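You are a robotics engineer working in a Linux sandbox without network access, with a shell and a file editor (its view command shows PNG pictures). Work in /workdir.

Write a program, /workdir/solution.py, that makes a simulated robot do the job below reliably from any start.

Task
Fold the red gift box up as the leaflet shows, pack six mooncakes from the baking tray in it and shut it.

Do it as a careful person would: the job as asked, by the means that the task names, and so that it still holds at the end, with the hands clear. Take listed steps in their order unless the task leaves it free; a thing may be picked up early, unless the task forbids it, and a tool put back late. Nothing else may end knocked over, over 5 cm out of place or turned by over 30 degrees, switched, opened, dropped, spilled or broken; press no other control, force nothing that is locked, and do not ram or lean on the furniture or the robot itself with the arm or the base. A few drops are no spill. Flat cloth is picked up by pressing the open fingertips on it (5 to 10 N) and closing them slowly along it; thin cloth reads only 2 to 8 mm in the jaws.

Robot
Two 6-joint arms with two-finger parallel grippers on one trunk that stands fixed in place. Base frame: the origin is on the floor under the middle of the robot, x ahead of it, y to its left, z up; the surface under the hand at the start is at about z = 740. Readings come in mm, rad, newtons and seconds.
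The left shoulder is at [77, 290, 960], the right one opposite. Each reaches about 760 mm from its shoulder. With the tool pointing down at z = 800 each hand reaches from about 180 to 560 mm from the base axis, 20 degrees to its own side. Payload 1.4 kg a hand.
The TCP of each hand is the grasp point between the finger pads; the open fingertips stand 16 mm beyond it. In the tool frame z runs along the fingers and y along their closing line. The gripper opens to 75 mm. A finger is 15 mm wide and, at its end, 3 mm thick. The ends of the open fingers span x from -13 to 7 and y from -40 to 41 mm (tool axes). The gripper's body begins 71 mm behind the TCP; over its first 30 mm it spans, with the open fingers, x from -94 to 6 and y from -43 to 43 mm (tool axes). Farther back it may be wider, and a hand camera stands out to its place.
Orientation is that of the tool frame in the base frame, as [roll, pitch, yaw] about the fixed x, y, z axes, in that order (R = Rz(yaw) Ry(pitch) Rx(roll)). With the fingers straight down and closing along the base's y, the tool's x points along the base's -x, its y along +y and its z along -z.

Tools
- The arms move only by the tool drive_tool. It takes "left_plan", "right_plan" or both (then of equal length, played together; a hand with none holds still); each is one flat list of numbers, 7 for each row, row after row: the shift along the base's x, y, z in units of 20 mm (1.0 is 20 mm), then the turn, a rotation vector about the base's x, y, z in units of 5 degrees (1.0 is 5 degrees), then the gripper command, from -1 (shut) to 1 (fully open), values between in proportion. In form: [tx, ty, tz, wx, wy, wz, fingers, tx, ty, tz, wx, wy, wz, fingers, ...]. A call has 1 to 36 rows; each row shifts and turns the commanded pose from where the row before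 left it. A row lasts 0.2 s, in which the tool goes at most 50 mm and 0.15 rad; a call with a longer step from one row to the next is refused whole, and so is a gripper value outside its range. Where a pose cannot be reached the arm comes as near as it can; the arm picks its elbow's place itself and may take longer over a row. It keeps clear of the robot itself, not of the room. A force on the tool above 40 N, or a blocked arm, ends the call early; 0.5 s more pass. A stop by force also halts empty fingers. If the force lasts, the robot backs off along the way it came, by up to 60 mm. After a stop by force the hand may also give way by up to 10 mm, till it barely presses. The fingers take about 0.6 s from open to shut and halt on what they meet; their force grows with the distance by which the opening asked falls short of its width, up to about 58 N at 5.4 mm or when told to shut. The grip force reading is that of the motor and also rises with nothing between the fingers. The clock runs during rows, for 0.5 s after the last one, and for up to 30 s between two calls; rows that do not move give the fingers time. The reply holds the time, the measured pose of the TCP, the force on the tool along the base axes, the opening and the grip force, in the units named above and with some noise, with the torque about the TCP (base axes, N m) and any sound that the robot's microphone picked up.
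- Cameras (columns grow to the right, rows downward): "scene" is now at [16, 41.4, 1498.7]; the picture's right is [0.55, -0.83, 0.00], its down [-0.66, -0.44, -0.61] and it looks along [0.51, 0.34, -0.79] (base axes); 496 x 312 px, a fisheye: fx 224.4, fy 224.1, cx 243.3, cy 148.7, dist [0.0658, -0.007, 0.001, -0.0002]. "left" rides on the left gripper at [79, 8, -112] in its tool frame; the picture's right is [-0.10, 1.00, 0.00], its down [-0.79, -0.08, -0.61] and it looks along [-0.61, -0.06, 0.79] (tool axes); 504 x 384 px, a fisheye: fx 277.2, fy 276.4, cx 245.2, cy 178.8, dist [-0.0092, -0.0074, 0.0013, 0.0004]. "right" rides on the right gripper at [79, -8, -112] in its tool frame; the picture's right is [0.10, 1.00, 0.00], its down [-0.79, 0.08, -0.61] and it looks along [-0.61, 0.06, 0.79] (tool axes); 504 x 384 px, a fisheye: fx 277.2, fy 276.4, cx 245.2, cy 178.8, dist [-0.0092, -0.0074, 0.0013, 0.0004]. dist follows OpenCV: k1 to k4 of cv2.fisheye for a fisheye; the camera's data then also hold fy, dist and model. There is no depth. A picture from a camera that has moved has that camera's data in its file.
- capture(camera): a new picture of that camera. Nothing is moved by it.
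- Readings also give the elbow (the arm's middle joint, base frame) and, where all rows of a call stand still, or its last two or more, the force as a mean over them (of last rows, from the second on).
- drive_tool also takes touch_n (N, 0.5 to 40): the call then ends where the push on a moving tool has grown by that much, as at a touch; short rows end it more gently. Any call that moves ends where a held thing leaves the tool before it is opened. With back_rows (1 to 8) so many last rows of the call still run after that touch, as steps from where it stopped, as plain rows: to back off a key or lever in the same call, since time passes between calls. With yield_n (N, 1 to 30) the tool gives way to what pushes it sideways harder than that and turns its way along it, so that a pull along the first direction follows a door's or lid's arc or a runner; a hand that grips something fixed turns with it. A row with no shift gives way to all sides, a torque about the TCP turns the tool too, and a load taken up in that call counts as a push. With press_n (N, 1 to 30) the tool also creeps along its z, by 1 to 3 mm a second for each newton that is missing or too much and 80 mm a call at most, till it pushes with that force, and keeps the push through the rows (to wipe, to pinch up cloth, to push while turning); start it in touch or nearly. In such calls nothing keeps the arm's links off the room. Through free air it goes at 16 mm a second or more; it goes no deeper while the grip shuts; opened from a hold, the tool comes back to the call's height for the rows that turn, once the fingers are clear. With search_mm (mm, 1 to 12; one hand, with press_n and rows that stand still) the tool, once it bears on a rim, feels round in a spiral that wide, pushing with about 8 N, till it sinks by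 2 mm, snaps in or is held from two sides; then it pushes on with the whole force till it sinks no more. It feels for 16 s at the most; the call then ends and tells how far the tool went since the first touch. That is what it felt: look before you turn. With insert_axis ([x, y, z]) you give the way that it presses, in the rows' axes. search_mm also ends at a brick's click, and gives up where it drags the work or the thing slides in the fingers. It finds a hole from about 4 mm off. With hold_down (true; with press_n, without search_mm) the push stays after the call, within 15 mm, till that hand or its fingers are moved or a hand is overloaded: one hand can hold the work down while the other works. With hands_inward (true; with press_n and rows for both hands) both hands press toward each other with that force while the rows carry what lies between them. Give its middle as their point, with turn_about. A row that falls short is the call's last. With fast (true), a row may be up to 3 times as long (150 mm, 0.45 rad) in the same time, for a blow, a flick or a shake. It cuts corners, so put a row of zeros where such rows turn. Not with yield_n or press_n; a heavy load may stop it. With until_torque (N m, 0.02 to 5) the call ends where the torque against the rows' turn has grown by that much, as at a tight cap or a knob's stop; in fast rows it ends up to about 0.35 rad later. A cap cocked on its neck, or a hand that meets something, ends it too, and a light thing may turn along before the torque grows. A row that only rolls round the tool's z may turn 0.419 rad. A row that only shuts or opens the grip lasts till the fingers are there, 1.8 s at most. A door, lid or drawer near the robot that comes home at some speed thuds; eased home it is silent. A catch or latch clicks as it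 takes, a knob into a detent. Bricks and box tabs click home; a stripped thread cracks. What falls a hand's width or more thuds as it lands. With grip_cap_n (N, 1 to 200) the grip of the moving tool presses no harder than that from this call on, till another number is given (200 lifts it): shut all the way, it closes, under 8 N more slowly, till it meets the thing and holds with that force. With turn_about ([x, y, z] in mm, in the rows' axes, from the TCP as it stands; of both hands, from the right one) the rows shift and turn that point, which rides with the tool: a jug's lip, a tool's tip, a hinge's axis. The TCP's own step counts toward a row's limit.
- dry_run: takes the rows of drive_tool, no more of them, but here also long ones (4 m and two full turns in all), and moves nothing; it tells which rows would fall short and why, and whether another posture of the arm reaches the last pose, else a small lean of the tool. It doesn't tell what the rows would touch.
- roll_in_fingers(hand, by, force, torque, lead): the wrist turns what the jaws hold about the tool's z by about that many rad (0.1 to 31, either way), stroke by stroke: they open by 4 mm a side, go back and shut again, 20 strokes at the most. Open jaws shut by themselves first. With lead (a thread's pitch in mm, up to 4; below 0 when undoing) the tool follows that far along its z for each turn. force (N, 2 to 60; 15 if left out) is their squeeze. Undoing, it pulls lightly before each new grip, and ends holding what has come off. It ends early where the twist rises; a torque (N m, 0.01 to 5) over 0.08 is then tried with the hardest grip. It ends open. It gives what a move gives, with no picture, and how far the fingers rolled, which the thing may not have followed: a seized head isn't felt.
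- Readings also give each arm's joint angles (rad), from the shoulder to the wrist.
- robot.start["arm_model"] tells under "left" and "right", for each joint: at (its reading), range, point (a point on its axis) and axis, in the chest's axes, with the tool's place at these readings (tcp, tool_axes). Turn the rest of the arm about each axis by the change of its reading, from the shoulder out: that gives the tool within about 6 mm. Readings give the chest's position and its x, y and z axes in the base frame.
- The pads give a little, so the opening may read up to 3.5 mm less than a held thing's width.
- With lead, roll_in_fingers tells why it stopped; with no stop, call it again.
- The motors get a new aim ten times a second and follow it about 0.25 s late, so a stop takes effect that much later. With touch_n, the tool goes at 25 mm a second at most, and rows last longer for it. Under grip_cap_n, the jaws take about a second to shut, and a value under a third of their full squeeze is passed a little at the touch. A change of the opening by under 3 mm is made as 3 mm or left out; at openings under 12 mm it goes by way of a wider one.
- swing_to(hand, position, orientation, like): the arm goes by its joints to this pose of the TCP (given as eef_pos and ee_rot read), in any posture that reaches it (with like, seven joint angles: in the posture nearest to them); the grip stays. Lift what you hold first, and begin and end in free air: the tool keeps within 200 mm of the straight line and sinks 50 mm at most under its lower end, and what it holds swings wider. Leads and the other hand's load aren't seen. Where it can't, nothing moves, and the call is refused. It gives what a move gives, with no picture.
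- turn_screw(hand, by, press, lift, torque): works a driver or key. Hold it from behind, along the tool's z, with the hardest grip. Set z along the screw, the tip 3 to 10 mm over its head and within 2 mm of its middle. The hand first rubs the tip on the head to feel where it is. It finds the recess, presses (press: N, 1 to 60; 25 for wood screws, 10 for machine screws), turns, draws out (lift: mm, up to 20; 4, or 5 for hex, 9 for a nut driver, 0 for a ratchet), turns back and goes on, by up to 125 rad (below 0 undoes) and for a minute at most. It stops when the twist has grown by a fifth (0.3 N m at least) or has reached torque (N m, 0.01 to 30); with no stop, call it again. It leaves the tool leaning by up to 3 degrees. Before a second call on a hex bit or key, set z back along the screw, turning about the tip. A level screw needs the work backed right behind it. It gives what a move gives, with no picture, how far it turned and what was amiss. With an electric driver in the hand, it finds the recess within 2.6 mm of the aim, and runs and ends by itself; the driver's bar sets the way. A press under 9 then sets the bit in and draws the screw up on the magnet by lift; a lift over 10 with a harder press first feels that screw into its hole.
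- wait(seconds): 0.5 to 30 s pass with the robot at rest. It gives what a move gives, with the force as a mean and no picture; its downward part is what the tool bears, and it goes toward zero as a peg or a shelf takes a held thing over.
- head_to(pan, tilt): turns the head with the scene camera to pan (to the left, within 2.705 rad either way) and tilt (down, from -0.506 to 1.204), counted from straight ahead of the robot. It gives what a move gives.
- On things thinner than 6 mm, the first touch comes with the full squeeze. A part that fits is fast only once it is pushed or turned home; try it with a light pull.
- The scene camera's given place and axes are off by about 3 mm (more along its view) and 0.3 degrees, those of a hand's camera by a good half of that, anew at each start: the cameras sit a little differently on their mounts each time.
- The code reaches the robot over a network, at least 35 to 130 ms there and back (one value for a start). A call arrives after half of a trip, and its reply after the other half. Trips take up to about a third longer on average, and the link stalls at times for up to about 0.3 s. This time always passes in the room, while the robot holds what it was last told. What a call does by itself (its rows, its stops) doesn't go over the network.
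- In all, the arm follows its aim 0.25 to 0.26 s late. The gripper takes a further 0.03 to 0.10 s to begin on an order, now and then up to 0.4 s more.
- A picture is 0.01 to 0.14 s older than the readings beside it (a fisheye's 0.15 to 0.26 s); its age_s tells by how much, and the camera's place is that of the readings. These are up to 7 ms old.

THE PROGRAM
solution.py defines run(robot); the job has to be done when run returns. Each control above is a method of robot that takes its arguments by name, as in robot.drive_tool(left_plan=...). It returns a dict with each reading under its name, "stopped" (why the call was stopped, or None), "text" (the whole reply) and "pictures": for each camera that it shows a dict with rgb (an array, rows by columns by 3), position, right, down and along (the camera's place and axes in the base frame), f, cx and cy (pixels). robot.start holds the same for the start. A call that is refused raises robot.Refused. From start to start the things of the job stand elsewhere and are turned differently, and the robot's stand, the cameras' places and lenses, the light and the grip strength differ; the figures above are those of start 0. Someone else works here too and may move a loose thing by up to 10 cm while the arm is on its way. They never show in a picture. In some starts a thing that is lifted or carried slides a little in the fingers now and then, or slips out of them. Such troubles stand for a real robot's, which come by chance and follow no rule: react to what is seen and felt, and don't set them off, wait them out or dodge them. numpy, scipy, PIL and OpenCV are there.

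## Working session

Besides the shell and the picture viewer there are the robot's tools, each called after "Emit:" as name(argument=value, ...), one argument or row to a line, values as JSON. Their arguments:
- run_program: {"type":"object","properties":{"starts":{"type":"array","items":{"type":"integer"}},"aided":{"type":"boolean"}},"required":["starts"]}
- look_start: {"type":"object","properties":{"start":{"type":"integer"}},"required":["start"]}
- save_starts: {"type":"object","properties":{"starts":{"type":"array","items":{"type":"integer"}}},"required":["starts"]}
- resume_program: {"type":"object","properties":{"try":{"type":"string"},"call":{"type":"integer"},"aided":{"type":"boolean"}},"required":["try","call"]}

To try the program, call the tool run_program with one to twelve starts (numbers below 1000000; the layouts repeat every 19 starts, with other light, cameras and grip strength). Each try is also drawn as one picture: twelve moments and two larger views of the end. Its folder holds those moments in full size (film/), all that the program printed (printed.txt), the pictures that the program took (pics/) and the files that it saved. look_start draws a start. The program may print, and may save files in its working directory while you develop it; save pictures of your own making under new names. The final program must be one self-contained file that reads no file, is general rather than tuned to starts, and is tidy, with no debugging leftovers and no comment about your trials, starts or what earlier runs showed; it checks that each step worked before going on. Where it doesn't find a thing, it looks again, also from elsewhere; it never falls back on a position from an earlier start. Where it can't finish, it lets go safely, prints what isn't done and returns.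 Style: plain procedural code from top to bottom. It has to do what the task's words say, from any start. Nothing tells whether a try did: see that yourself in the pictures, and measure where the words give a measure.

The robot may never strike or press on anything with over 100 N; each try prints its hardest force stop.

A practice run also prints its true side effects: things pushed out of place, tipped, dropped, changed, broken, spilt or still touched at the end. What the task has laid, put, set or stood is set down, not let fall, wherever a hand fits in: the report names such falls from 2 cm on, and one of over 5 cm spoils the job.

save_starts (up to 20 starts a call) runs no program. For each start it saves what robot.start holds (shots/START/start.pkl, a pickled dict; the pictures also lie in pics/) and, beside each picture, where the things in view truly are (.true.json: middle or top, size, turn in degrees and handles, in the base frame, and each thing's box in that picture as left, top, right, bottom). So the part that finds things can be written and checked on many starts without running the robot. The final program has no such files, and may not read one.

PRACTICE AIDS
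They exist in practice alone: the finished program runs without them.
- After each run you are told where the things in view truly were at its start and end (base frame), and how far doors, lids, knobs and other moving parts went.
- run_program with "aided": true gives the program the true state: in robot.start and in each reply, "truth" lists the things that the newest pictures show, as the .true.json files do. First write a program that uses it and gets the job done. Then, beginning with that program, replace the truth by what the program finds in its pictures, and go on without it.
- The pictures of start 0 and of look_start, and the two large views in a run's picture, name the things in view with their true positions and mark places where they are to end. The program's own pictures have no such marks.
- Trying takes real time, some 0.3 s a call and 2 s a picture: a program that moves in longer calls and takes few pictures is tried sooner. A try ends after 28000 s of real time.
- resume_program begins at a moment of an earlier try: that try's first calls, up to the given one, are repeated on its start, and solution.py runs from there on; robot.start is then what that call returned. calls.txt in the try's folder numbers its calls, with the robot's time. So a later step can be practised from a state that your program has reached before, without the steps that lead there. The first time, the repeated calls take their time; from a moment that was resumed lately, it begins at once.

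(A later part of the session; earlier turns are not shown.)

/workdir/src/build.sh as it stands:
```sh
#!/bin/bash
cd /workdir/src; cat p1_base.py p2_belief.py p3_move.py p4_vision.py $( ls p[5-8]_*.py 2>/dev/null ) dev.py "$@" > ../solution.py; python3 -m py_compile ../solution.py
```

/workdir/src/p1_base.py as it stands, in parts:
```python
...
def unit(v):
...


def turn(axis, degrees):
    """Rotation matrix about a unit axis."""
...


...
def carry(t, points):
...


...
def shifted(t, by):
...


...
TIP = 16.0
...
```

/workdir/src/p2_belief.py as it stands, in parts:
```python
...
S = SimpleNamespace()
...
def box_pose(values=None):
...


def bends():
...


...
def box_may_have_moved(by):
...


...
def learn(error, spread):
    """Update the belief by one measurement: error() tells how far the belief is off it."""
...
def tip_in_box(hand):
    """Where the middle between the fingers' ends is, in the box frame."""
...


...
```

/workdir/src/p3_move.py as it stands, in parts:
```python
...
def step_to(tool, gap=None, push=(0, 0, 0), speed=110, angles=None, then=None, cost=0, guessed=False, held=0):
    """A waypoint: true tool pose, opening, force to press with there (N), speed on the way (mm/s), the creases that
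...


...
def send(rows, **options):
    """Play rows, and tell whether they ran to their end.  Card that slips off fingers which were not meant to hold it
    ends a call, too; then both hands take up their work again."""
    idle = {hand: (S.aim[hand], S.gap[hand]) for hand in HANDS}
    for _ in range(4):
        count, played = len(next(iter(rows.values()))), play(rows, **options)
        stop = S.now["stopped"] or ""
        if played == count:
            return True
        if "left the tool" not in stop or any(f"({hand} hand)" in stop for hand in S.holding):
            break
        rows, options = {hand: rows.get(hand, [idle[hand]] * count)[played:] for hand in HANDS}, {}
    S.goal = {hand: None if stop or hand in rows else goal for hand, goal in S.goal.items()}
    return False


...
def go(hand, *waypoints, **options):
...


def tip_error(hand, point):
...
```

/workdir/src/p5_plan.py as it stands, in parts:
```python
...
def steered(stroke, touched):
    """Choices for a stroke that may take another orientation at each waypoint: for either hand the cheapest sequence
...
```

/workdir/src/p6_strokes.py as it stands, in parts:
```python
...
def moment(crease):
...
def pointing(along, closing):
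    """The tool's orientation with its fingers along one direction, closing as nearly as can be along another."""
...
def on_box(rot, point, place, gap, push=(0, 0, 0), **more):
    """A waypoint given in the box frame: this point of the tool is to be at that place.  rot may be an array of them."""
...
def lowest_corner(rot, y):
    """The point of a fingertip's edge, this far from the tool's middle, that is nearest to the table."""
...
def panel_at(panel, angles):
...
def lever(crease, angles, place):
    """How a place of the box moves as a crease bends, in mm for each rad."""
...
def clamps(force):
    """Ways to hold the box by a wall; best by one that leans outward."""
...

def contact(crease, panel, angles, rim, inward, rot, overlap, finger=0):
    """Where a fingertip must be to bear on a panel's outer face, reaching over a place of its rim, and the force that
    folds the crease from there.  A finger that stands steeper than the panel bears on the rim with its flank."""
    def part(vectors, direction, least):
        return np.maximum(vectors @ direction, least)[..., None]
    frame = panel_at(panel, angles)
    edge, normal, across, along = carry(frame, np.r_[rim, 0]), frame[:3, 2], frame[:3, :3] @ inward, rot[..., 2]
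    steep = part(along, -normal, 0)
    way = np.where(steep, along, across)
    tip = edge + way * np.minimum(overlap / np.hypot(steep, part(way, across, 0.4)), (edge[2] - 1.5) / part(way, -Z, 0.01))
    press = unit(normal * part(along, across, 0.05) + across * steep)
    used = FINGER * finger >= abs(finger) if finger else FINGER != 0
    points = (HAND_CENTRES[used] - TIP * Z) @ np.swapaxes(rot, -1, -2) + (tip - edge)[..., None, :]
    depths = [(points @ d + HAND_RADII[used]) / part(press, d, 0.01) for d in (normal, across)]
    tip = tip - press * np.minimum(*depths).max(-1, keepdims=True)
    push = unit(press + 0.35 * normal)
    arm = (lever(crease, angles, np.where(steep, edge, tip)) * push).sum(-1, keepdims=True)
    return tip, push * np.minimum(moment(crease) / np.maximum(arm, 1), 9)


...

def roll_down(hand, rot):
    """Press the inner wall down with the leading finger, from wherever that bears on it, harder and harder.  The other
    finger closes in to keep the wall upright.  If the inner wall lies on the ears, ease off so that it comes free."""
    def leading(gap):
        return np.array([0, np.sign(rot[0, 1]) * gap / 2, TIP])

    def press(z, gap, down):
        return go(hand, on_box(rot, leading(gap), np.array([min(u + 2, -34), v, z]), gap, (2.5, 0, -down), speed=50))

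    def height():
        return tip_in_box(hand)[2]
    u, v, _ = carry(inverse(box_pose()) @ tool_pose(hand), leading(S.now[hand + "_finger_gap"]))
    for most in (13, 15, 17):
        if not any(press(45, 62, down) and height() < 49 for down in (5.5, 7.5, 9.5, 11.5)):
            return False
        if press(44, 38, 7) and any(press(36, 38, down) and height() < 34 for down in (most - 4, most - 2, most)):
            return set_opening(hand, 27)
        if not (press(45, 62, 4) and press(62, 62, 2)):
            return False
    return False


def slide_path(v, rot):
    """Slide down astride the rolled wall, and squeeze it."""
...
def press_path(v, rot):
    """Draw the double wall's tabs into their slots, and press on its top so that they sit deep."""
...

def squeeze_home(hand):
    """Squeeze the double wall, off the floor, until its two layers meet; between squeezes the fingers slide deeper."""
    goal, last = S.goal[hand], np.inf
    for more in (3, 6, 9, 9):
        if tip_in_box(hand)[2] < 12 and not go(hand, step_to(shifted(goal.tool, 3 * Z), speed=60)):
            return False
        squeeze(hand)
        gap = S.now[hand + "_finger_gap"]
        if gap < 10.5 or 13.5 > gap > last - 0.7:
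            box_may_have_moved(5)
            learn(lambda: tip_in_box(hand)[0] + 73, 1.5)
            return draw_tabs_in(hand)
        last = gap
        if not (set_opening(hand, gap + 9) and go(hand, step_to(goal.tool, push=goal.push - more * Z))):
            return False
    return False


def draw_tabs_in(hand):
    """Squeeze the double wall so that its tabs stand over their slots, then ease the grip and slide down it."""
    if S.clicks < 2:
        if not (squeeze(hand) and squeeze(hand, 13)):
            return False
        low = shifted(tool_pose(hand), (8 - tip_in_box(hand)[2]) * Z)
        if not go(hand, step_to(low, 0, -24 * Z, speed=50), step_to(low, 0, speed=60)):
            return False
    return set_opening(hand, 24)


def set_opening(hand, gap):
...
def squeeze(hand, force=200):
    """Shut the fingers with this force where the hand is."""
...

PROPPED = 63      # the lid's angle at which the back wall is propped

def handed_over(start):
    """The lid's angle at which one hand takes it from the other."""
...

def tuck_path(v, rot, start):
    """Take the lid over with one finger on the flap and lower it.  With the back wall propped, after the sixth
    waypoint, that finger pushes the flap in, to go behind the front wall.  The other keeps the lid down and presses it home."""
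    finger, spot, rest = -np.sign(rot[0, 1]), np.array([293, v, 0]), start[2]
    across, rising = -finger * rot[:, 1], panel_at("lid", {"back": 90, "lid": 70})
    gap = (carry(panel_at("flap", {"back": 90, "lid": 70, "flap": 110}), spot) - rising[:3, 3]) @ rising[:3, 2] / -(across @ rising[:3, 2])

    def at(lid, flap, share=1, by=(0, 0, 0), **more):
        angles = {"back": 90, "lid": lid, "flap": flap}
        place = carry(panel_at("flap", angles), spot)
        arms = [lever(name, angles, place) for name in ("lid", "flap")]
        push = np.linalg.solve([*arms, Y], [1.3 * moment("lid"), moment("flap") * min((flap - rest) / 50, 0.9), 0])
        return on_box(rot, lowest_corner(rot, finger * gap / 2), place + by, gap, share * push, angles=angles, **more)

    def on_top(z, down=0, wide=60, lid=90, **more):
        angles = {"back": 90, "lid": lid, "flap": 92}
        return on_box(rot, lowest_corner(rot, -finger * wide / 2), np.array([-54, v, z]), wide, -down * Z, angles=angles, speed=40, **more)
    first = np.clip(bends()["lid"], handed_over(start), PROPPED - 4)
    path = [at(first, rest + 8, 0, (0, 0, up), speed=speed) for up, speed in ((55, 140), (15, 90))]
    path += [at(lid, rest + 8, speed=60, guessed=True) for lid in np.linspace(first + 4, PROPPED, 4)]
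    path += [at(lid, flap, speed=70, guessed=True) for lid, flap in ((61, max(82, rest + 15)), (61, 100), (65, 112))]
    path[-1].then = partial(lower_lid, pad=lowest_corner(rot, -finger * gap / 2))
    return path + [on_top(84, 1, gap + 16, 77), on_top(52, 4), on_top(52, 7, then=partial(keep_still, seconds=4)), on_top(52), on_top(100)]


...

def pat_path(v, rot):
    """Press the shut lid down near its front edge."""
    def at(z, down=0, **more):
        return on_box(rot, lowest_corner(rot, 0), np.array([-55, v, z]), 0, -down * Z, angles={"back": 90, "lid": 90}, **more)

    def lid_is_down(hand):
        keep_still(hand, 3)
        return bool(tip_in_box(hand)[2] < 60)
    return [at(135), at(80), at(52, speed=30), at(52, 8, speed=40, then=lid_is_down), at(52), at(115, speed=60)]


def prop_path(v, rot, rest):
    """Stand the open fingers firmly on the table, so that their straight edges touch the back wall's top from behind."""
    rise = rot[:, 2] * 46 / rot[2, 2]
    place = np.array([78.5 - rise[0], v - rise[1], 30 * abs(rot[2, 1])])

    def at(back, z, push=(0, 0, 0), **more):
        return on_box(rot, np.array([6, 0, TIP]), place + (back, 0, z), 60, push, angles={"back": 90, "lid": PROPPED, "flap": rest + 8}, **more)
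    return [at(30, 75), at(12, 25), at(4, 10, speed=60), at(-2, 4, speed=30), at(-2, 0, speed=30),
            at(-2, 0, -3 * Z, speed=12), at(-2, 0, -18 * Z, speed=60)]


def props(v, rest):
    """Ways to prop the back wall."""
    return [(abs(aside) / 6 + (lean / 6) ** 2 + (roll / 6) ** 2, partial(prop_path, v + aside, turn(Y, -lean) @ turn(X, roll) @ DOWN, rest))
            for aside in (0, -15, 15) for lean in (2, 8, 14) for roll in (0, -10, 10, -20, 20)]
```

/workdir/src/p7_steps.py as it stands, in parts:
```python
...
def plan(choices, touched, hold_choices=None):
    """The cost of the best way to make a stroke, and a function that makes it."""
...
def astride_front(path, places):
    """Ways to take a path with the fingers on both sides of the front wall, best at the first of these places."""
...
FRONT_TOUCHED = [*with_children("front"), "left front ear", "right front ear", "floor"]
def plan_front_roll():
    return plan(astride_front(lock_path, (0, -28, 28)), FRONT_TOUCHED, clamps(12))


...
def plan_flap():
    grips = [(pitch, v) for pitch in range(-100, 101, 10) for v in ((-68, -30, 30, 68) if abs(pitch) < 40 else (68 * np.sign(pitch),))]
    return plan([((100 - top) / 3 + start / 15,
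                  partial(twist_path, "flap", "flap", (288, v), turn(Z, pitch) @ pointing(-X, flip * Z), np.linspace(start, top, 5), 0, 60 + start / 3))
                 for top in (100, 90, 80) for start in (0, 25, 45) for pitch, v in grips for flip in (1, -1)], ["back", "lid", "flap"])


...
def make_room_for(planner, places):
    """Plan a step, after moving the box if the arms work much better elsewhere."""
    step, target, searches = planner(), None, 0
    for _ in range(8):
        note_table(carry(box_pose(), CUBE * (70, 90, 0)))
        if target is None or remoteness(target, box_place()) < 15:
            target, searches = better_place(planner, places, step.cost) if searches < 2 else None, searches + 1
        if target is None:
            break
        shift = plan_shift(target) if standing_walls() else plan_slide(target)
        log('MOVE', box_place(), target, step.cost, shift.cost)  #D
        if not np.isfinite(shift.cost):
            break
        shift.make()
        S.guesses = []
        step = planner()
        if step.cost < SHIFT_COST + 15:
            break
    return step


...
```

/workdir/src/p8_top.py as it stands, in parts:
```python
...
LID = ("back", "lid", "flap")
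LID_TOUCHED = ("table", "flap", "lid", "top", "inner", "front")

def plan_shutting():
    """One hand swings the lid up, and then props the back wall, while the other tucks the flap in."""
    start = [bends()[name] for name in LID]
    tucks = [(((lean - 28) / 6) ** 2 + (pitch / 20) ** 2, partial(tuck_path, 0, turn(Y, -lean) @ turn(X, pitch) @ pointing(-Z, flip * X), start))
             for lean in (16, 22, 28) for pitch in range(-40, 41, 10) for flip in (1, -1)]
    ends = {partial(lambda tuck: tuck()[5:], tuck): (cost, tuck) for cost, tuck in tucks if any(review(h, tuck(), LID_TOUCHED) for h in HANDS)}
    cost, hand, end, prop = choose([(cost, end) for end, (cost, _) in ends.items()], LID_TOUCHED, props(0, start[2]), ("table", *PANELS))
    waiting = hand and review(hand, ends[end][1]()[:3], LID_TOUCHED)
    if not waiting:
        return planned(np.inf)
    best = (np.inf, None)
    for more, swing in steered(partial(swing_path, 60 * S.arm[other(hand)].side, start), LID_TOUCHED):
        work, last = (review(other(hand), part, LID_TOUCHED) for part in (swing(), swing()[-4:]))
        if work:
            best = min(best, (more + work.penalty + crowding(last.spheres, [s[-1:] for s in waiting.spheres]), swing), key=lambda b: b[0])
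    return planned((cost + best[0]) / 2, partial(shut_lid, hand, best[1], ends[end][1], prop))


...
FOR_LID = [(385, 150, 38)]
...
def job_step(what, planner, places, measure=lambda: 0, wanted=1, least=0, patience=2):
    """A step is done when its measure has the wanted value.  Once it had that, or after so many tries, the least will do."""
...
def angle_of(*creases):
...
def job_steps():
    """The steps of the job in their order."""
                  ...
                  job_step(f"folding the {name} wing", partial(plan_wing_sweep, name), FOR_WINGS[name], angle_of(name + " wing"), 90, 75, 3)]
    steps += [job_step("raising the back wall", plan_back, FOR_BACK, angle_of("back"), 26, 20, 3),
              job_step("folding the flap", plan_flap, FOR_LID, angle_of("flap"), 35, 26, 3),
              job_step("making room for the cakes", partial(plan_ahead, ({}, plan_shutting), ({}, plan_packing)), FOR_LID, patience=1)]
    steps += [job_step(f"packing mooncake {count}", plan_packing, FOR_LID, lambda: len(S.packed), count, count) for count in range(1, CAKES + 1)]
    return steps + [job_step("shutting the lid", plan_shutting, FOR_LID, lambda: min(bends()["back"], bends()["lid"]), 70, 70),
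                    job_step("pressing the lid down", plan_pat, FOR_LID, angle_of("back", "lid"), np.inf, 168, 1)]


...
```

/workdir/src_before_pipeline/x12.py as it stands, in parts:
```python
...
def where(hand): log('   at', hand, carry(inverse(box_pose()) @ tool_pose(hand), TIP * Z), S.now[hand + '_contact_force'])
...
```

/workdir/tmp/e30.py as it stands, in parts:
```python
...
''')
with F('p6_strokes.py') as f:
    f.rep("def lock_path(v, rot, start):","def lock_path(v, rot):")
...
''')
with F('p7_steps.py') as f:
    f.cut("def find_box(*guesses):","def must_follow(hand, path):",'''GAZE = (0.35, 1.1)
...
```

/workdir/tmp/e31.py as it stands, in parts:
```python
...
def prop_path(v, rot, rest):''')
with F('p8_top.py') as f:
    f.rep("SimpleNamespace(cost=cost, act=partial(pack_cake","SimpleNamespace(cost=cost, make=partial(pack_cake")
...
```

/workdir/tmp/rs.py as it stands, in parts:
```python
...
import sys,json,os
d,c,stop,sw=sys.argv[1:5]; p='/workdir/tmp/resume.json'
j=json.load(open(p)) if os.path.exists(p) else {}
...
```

```bash
cd /workdir; cp -r src src_106; cd src; cat > /tmp/e.py <<'E'
import sys; sys.path.insert(0,'/workdir/tmp'); from ed import F
with F('p6_strokes.py') as f:
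    f.rep('''def contact(crease, panel, angles, rim, inward, rot, overlap, finger=0):
    """Where a fingertip must be to bear on a panel's outer face, reaching over a place of its rim, and the force that
    folds the crease from there.  A finger that stands steeper than the panel bears on the rim with its flank."""''',
'''def contact(crease, panel, angles, rim, inward, rot, overlap, finger=0, face=1):
    """Where a fingertip must be to bear on a panel's outer face (inner: face -1), reaching over a place of its rim, and the
    force that bends the crease from there.  A finger that stands steeper than the panel bears on the rim with its flank."""''')
    f.rep('carry(frame, np.r_[rim, 0]), frame[:3, 2], frame','carry(frame, np.r_[rim, 0]), face * frame[:3, 2], frame')
    f.rep('    arm = (lever(crease, angles, np.where(steep, edge, tip)) * push)','    arm = face * (lever(crease, angles, np.where(steep, edge, tip)) * push)')
    f.rep('''def roll_down(hand, rot):''','''def relock_path(v, rot):
    """Push a half-rolled wall upright with the trailing finger, the leading one being raised over the inner wall.  Then
    level the hand and roll on."""
    def at(front, gap, lean, push=(0, 0, 0), by=(0, 0, 0), **changes):
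        leaning, frame = turn(Y, -lean) @ rot, panel_at("front", {"front": front})
        pad = lowest_corner(leaning, -np.sign(rot[0, 1]) * gap / 2)
        return on_box(leaning, pad, carry(frame, (-113, v, 0)) + by, gap, frame[:3, :3] @ push, angles={"front": front, **changes}, speed=60)
    start = bends()["front"]
    path = [at(start, 75, 28, by=by) for by in ((-35, 0, 70), (-12, 0, 0))]
    path += [at(front, 75, 28, share * 8 * Z) for front, share in zip(np.linspace(start, 90, 4), (0.2, 0.6, 0.9, 1))]
    path += [at(90, 46, 28, 8 * Z), at(90, 44, 6, (4, 0, 6), top=90, inner=15)]
    path[-1].then = partial(roll_down, rot=rot)
    return path + slide_path(v, rot) + press_path(v, rot)[1:]


def roll_down(hand, rot):''')
    f.cut('def squeeze_home(hand):','def draw_tabs_in(hand):','''def squeeze_home(hand):
    """Squeeze the double wall, off the floor, until its two layers meet; between squeezes the fingers slide deeper."""
    goal, last = S.goal[hand], np.inf
    for more in (3, 6, 9, 9, 9):
        if tip_in_box(hand)[2] < 15:
            go(hand, step_to(shifted(goal.tool, 2 * Z), speed=60))
        squeeze(hand)
        gap = S.now[hand + "_finger_gap"]
        if gap < 10.5 or 13.5 > gap > last - 0.7:
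            box_may_have_moved(5)
            learn(lambda: tip_in_box(hand)[0] + 73, 1.5)
            return draw_tabs_in(hand)
        last = gap
        set_opening(hand, gap + 9)
        go(hand, step_to(goal.tool, push=goal.push - more * Z, speed=60))
    return False


''')
    f.rep('PROPPED = 63 ','PROPPED = 60 ')
    f.cut('def tuck_path(v, rot, start):','def pat_path(v, rot):','''def reopen_path(v, start, rots):
    """Push on the flap from within till the back wall and the lid lie flat, which takes most of the set out of the lid's crease."""
    rots, (back, lid, _) = iter(rots), start

    def at(back, lid, share=1, away=0, up=0, down=0, **more):
        rot, angles = next(rots), {"back": back, "lid": lid}
        tip, push = contact("lid", "flap", angles, (311, v), -X, rot, 22, face=-1)
        return on_box(rot, TIP * Z, tip - away * unit(push * (1, 1, 0.2)) + up * Z, 0, share * push - down * Z, angles=angles, **more)
    path = [at(back, lid, 0, 18, up, speed=speed) for up, speed in ((70, 140), (35, 140), (0, 70))]
    path += [at(back * (1 - t), lid * (1 - t / 2), t, speed=70) for t in np.linspace(0, 1, 7)]
    path += [at(0, lid / 4, speed=70), at(0, 0, down=3, speed=70, then=partial(keep_still, seconds=8))]
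    return path + [at(angle, angle, 0, speed=70) for angle in (0, 12, 24)] + [at(24, 24, 0, 18, up) for up in (35, 70)]


def tuck_path(v, rot, start):
    """Take the lid over with one finger on the flap and lower it.  With the back wall propped, after the sixth waypoint,
    push the flap in till it lies flat on that finger's pad, and lower it behind the front wall.  The other finger then
    presses the lid home."""
    finger, spot, rest = -np.sign(rot[0, 1]), np.array([294, v, 0]), start[2]

    def at(lid, flap, lean, bend=0.16, hold=1.3, by=(0, 0, 0), **more):
        angles, leaning, gap = {"back": 90, "lid": lid, "flap": flap}, turn(Y, -lean) @ rot, np.interp(lean, (10, 28), (75, 34))
        place = carry(panel_at("flap", angles), spot)
        arms = [lever(name, angles, place) for name in ("lid", "flap")]
        push = np.linalg.solve([*arms, Y], [hold * moment("lid"), bend * moment("flap"), 0])
        return on_box(leaning, lowest_corner(leaning, finger * gap / 2), place + by, gap, push, angles=angles, **more)

    def on_top(z, down=0, lid=90, **more):
        angles, leaning = {"back": 90, "lid": lid, "flap": 92}, turn(Y, -4) @ rot
        return on_box(leaning, lowest_corner(leaning, -finger * 37.5), np.array([-40, v, z]), 75, -down * Z, angles=angles, speed=50, **more)
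    first = np.clip(bends()["lid"], handed_over(start), PROPPED - 4)
    path = [at(first, rest + 8, 28, 0, 0, (0, 0, up), speed=speed) for up, speed in ((55, 140), (15, 90))]
    path += [at(lid, rest + 8, lean, speed=60, guessed=True) for lid, lean in zip(np.linspace(first + 4, PROPPED, 4), (28, 20, 10, 2))]
    path += [at(62, max(80, rest + 15), 0, 1, speed=30), at(64, 100, 0, 1.4, speed=30), at(67, 113, 0, 1.7, speed=30, then=flap_is_in)]
    path += [at(72, 111, 3, 1.4, speed=40), at(78, 110, 8, 1.2, speed=40, then=sink), at(78, 110, 4, 0, 0, (-17, 0, 8), speed=40)]
    return path + [on_top(79, 0, 78), on_top(52, 5), on_top(52, 9, then=partial(keep_still, seconds=4)), on_top(52), on_top(100)]


def flap_is_in(hand):
    """Whether the finger has neither stuck short of the place where the flap hangs straight down, nor slipped over the lid."""
    return bool(abs(tip_error(hand, S.goal[hand]) @ box_pose()[:3, 0] - 3) < 16)


def sink(hand):
    """Lower the hand till it is as low as it was sent."""
    goal = S.goal[hand]
    for _ in range(3):
        high = tip_error(hand, goal)[2]
        if high > 2 and not go(hand, step_to(shifted(S.goal[hand].tool, -min(high, 10) * Z), push=goal.push, speed=40)):
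            return False
    return bool(tip_error(hand, goal)[2] < 9)


''')
    f.cut('def prop_path(v, rot, rest):',None,'''def prop_path(v, rot, rest):
    """Stand the shut fingers firmly on the table, so that the flank of one touches the back wall's top from behind."""
    rise = rot[:, 2] * 48 / rot[2, 2]
    place = np.array([90 - rise[0], v - rise[1] + 20 * rot[1, 0], 0])

    def at(back, z, push=(0, 0, 0), **more):
        return on_box(rot, lowest_corner(rot, 0), place + (back, 0, z), 0, push, angles={"back": 90, "lid": PROPPED, "flap": rest + 8}, **more)
    return [at(30, 75), at(12, 25), at(4, 10, speed=60), at(0, 4, speed=30), at(0, 0, speed=30),
            at(0, 0, -3 * Z, speed=12), at(0, 0, -20 * Z, speed=60)]


def props(v, rest):
    """Ways to prop the back wall."""
    return [((lean / 6) ** 2 + (roll / 10) ** 2, partial(prop_path, v, turn(Y, -lean) @ turn(X, roll) @ pointing(-Z, flip * X), rest))
            for lean in (0, -8, 6) for roll in range(-30, 31, 10) for flip in (1, -1)]
''')
with F('p3_move.py') as f:
    f.rep('''    for _ in range(4):
        count, played = len(next''','''    for _ in range(8):
        count, played = len(next''')
    f.rep('[idle[hand]] * count)[played:] for','[idle[hand]] * count)[min(played + 1, count - 1):] for')
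with F('p7_steps.py') as f:
    f.rep('''    return plan(astride_front(lock_path, (0, -28, 28)), FRONT_TOUCHED, clamps(12))''','''    half_rolled = bends()["top"] + bends()["inner"] > 68
    return plan(astride_front(relock_path if half_rolled else lock_path, (0, -28, 28)), FRONT_TOUCHED, clamps(12))''')
    f.rep('''    return plan([((100 - top) / 3 + start / 15,
                  partial(twist_path, "flap", "flap", (288, v), turn(Z, pitch) @ pointing(-X, flip * Z), np.linspace(start, top, 5), 0, 60 + start / 3))
                 for top in (100, 90, 80) for start''','''    return plan([((top < 100) * (110 - top) * 2 + start / 15,
                  partial(twist_path, "flap", "flap", (288, v), turn(Z, pitch) @ pointing(-X, flip * Z), np.linspace(start, top, 5), (102 - top) / 2, 60 + start / 3))
                 for top in (100, 92, 84) for start''')
with F('p8_top.py') as f:
    f.rep('''    tucks = [(((lean - 28) / 6) ** 2 + (pitch / 20) ** 2, partial(tuck_path, 0, turn(Y, -lean) @ turn(X, pitch) @ pointing(-Z, flip * X), start))
             for lean in (16, 22, 28) for pitch in range(-40, 41, 10) for flip in (1, -1)]''','''    tucks = [((pitch / 20) ** 2, partial(tuck_path, 0, turn(X, pitch) @ pointing(-Z, flip * X), start)) for pitch in range(-40, 41, 10) for flip in (1, -1)]''')
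    f.rep('''def plan_shutting():''','''def lid_is_in():
    return min(bends()["back"], bends()["lid"]) > 70


def plan_reopening():
    """With its crease set too far, the lid would put its wings down on the back ears."""
    start = [bends()[name] for name in LID]
    return plan([choice for v in (0, 50, -50) for choice in steered(partial(reopen_path, v, start), LID_TOUCHED)], LID_TOUCHED)


def plan_shutting():''')
    f.rep('''    return steps + [job_step("shutting the lid", plan_shutting, FOR_LID, lambda: min(bends()["back"], bends()["lid"]), 70, 70),''','''    return steps + [job_step("opening the lid wide", plan_reopening, FOR_LID, lambda: bends()["lid"] < 41 or lid_is_in(), 1, 1),
                    job_step("shutting the lid", plan_shutting, FOR_LID, lid_is_in, 1, 1),''')
    f.rep('FOR_BACK, angle_of("back"), 26, 20, 3)','FOR_BACK, angle_of("back", "lid"), 26, 20, 3)')
    f.rep('angle_of("flap"), 35, 26, 3)','angle_of("flap"), 44, 30, 3)')
E
python3 /tmp/e.py; ./build.sh; cd ..; for d in 62 33 56 48 50; do echo $d; grep -E "^DONE" runs/106_start$d/log.txt | tail -3 | cut -c1-70; done; cat tmp/rs.py; cat tmp/exp0.py; cat tmp/exp.py; cat tmp/resume.json | head -c 600
```

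```text
62
DONE packing mooncake 4 call 591 t 1328 | ls=91 lfe=90 lbe=87 front=90
DONE packing mooncake 5 call 612 t 1362 | ls=91 lfe=90 lbe=87 front=90
DONE packing mooncake 6 call 628 t 1393 | ls=91 lfe=90 lbe=87 front=90
33
DONE packing mooncake 4 call 591 t 1309 | lfe=90 inner=86 ls=91 top=93
DONE packing mooncake 5 call 615 t 1347 | lfe=90 inner=86 ls=91 top=93
DONE packing mooncake 6 call 633 t 1377 | lfe=90 inner=86 ls=91 top=93
56
DONE packing mooncake 4 call 599 t 1351 | ls=89 lfe=90 lbe=83 front=89
DONE packing mooncake 5 call 619 t 1388 | ls=89 lfe=90 lbe=83 front=89
DONE packing mooncake 6 call 641 t 1427 | ls=89 lfe=90 lbe=83 front=89
48
DONE folding the left front ear in call 317 t 724 | ls=81 lfe=67 lbe=8
DONE folding the right front ear in call 344 t 776 | ls=81 lfe=67 lbe=
DONE starting the front wall call 355 t 805 | ls=80 lfe=82 lbe=86 fron
50
DONE folding the left front ear in call 234 t 566 | ls=81 lbe=85 lfe=8
DONE folding the right front ear in call 261 t 617 | ls=81 lbe=85 lfe=
DONE starting the front wall call 272 t 645 | ls=81 lbe=85 lfe=83 fron
# rs.py DIR CALL STOP stepwise [done]
import sys,json,os
d,c,stop,sw=sys.argv[1:5]; p='/workdir/tmp/resume.json'
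j=json.load(open(p)) if os.path.exists(p) else {}
t=open(f'/workdir/runs/{d}/calls.txt').read().split('\n')[int(c)-1].split(); assert t[0]==c,t
j={k:v for k,v in j.items() if abs(float(k)-float(t[1]))>0.5}
j[t[1]]=[f'/workdir/runs/{d}/state_{c}.pkl',None if stop=='-' else stop,int(sw),int(sys.argv[5]) if len(sys.argv)>5 else 0]
assert os.path.exists(j[t[1]][0]); json.dump(j,open(p,'w')); print(t[1],j[t[1]])
exec(open('/workdir/tmp/tuck_old.py').read())
tuck_new=tuck_path
def offset(fn,du,dz):
    def g(*a):
        p=fn(*a)
        for x in p: x.tool=shifted(x.tool, box_pose()[:3,:3]@(du,0,dz))
        return p
    return g
def trial(*variants):
    global tuck_path
    for v in variants:
        tuck_path=v
        attempt("shutting the lid", plan_shutting, FOR_LID); S.setbacks+=1
        peek()
        if min(bends()['back'],bends()['lid'])>70: break
exec(open('/workdir/tmp/exp0.py').read()); S.stepwise=0
def spoilt(*a):
    p=tuck_new(*a); return p[:6]+p[9:]
trial(spoilt, tuck_new, tuck_new, tuck_new)
{"1455.1": ["/workdir/tmp/adopt48.pkl", null, 1, 40], "1405.0": ["/workdir/tmp/adopt51.pkl", null, 1, 40]}
```

```bash
cd /workdir; ls; ls tmp | head -80; wc -l src/*.py; cat src/build.sh src/final.sh
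```

```text
__pycache__
f.sh
final_096.py
last.sh
pics
runs
s.sh
shots
solution.py
src
src_080
src_082
src_089
src_094
src_095
src_096
src_106
src_before_pipeline
src_ctx_a
start0
sum.sh
tmp
v.sh
a.out
a.png
a.txt
adopt48.pkl
adopt51.pkl
b.out
b.txt
ba.py
ba2.py
cakes.py
cal.py
cal2.py
cal_006_start0.pkl
cal_006_start3.pkl
cs.pkl
d1.txt
d2.txt
d3.txt
dream.py
dream14.txt
dry.pkl
dry1.py
dry2.py
e1.py
e100.py
e2.py
e30.py
e31.py
e32.py
e33.py
e90.py
e91.py
e92.py
e93.py
ed.py
errs.py
exp.py
exp0.py
fl.py
geo.py
kin.py
lay.png
lay.py
lint.py
load.txt
log.txt
m.jpg
m.png
m0.out
m1.out
m1.py
m10.py
m2.py
m3.py
m4.py
m5.py
m6.py
m7.py
m8.py
m9.py
m_left.png
m_right.png
m_scene.png
map0.txt
map1.txt
mini.py
mont.py
o0.png
o1.png
o1.py
o1.txt
o2.py
o2.txt
o3.py
o4.py
o5.py
o6a.txt
o6b.txt
o_080_start13.txt
o_080_start3.txt
    96 src/dev.py
   246 src/p1_base.py
   144 src/p2_belief.py
   158 src/p3_move.py
   463 src/p4_vision.py
   296 src/p5_plan.py
   553 src/p6_strokes.py
   416 src/p7_steps.py
   264 src/p8_top.py
  2636 total
#!/bin/bash
cd /workdir/src; cat p1_base.py p2_belief.py p3_move.py p4_vision.py $( ls p[5-8]_*.py 2>/dev/null ) dev.py "$@" > ../solution.py; python3 -m py_compile ../solution.py
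#!/bin/bash
cd /workdir/src; cat p[1-8]_*.py | grep -v '#D$' > ../solution.py; python3 -m py_compile ../solution.py; python3 ../tmp/lint.py ../solution.py
```

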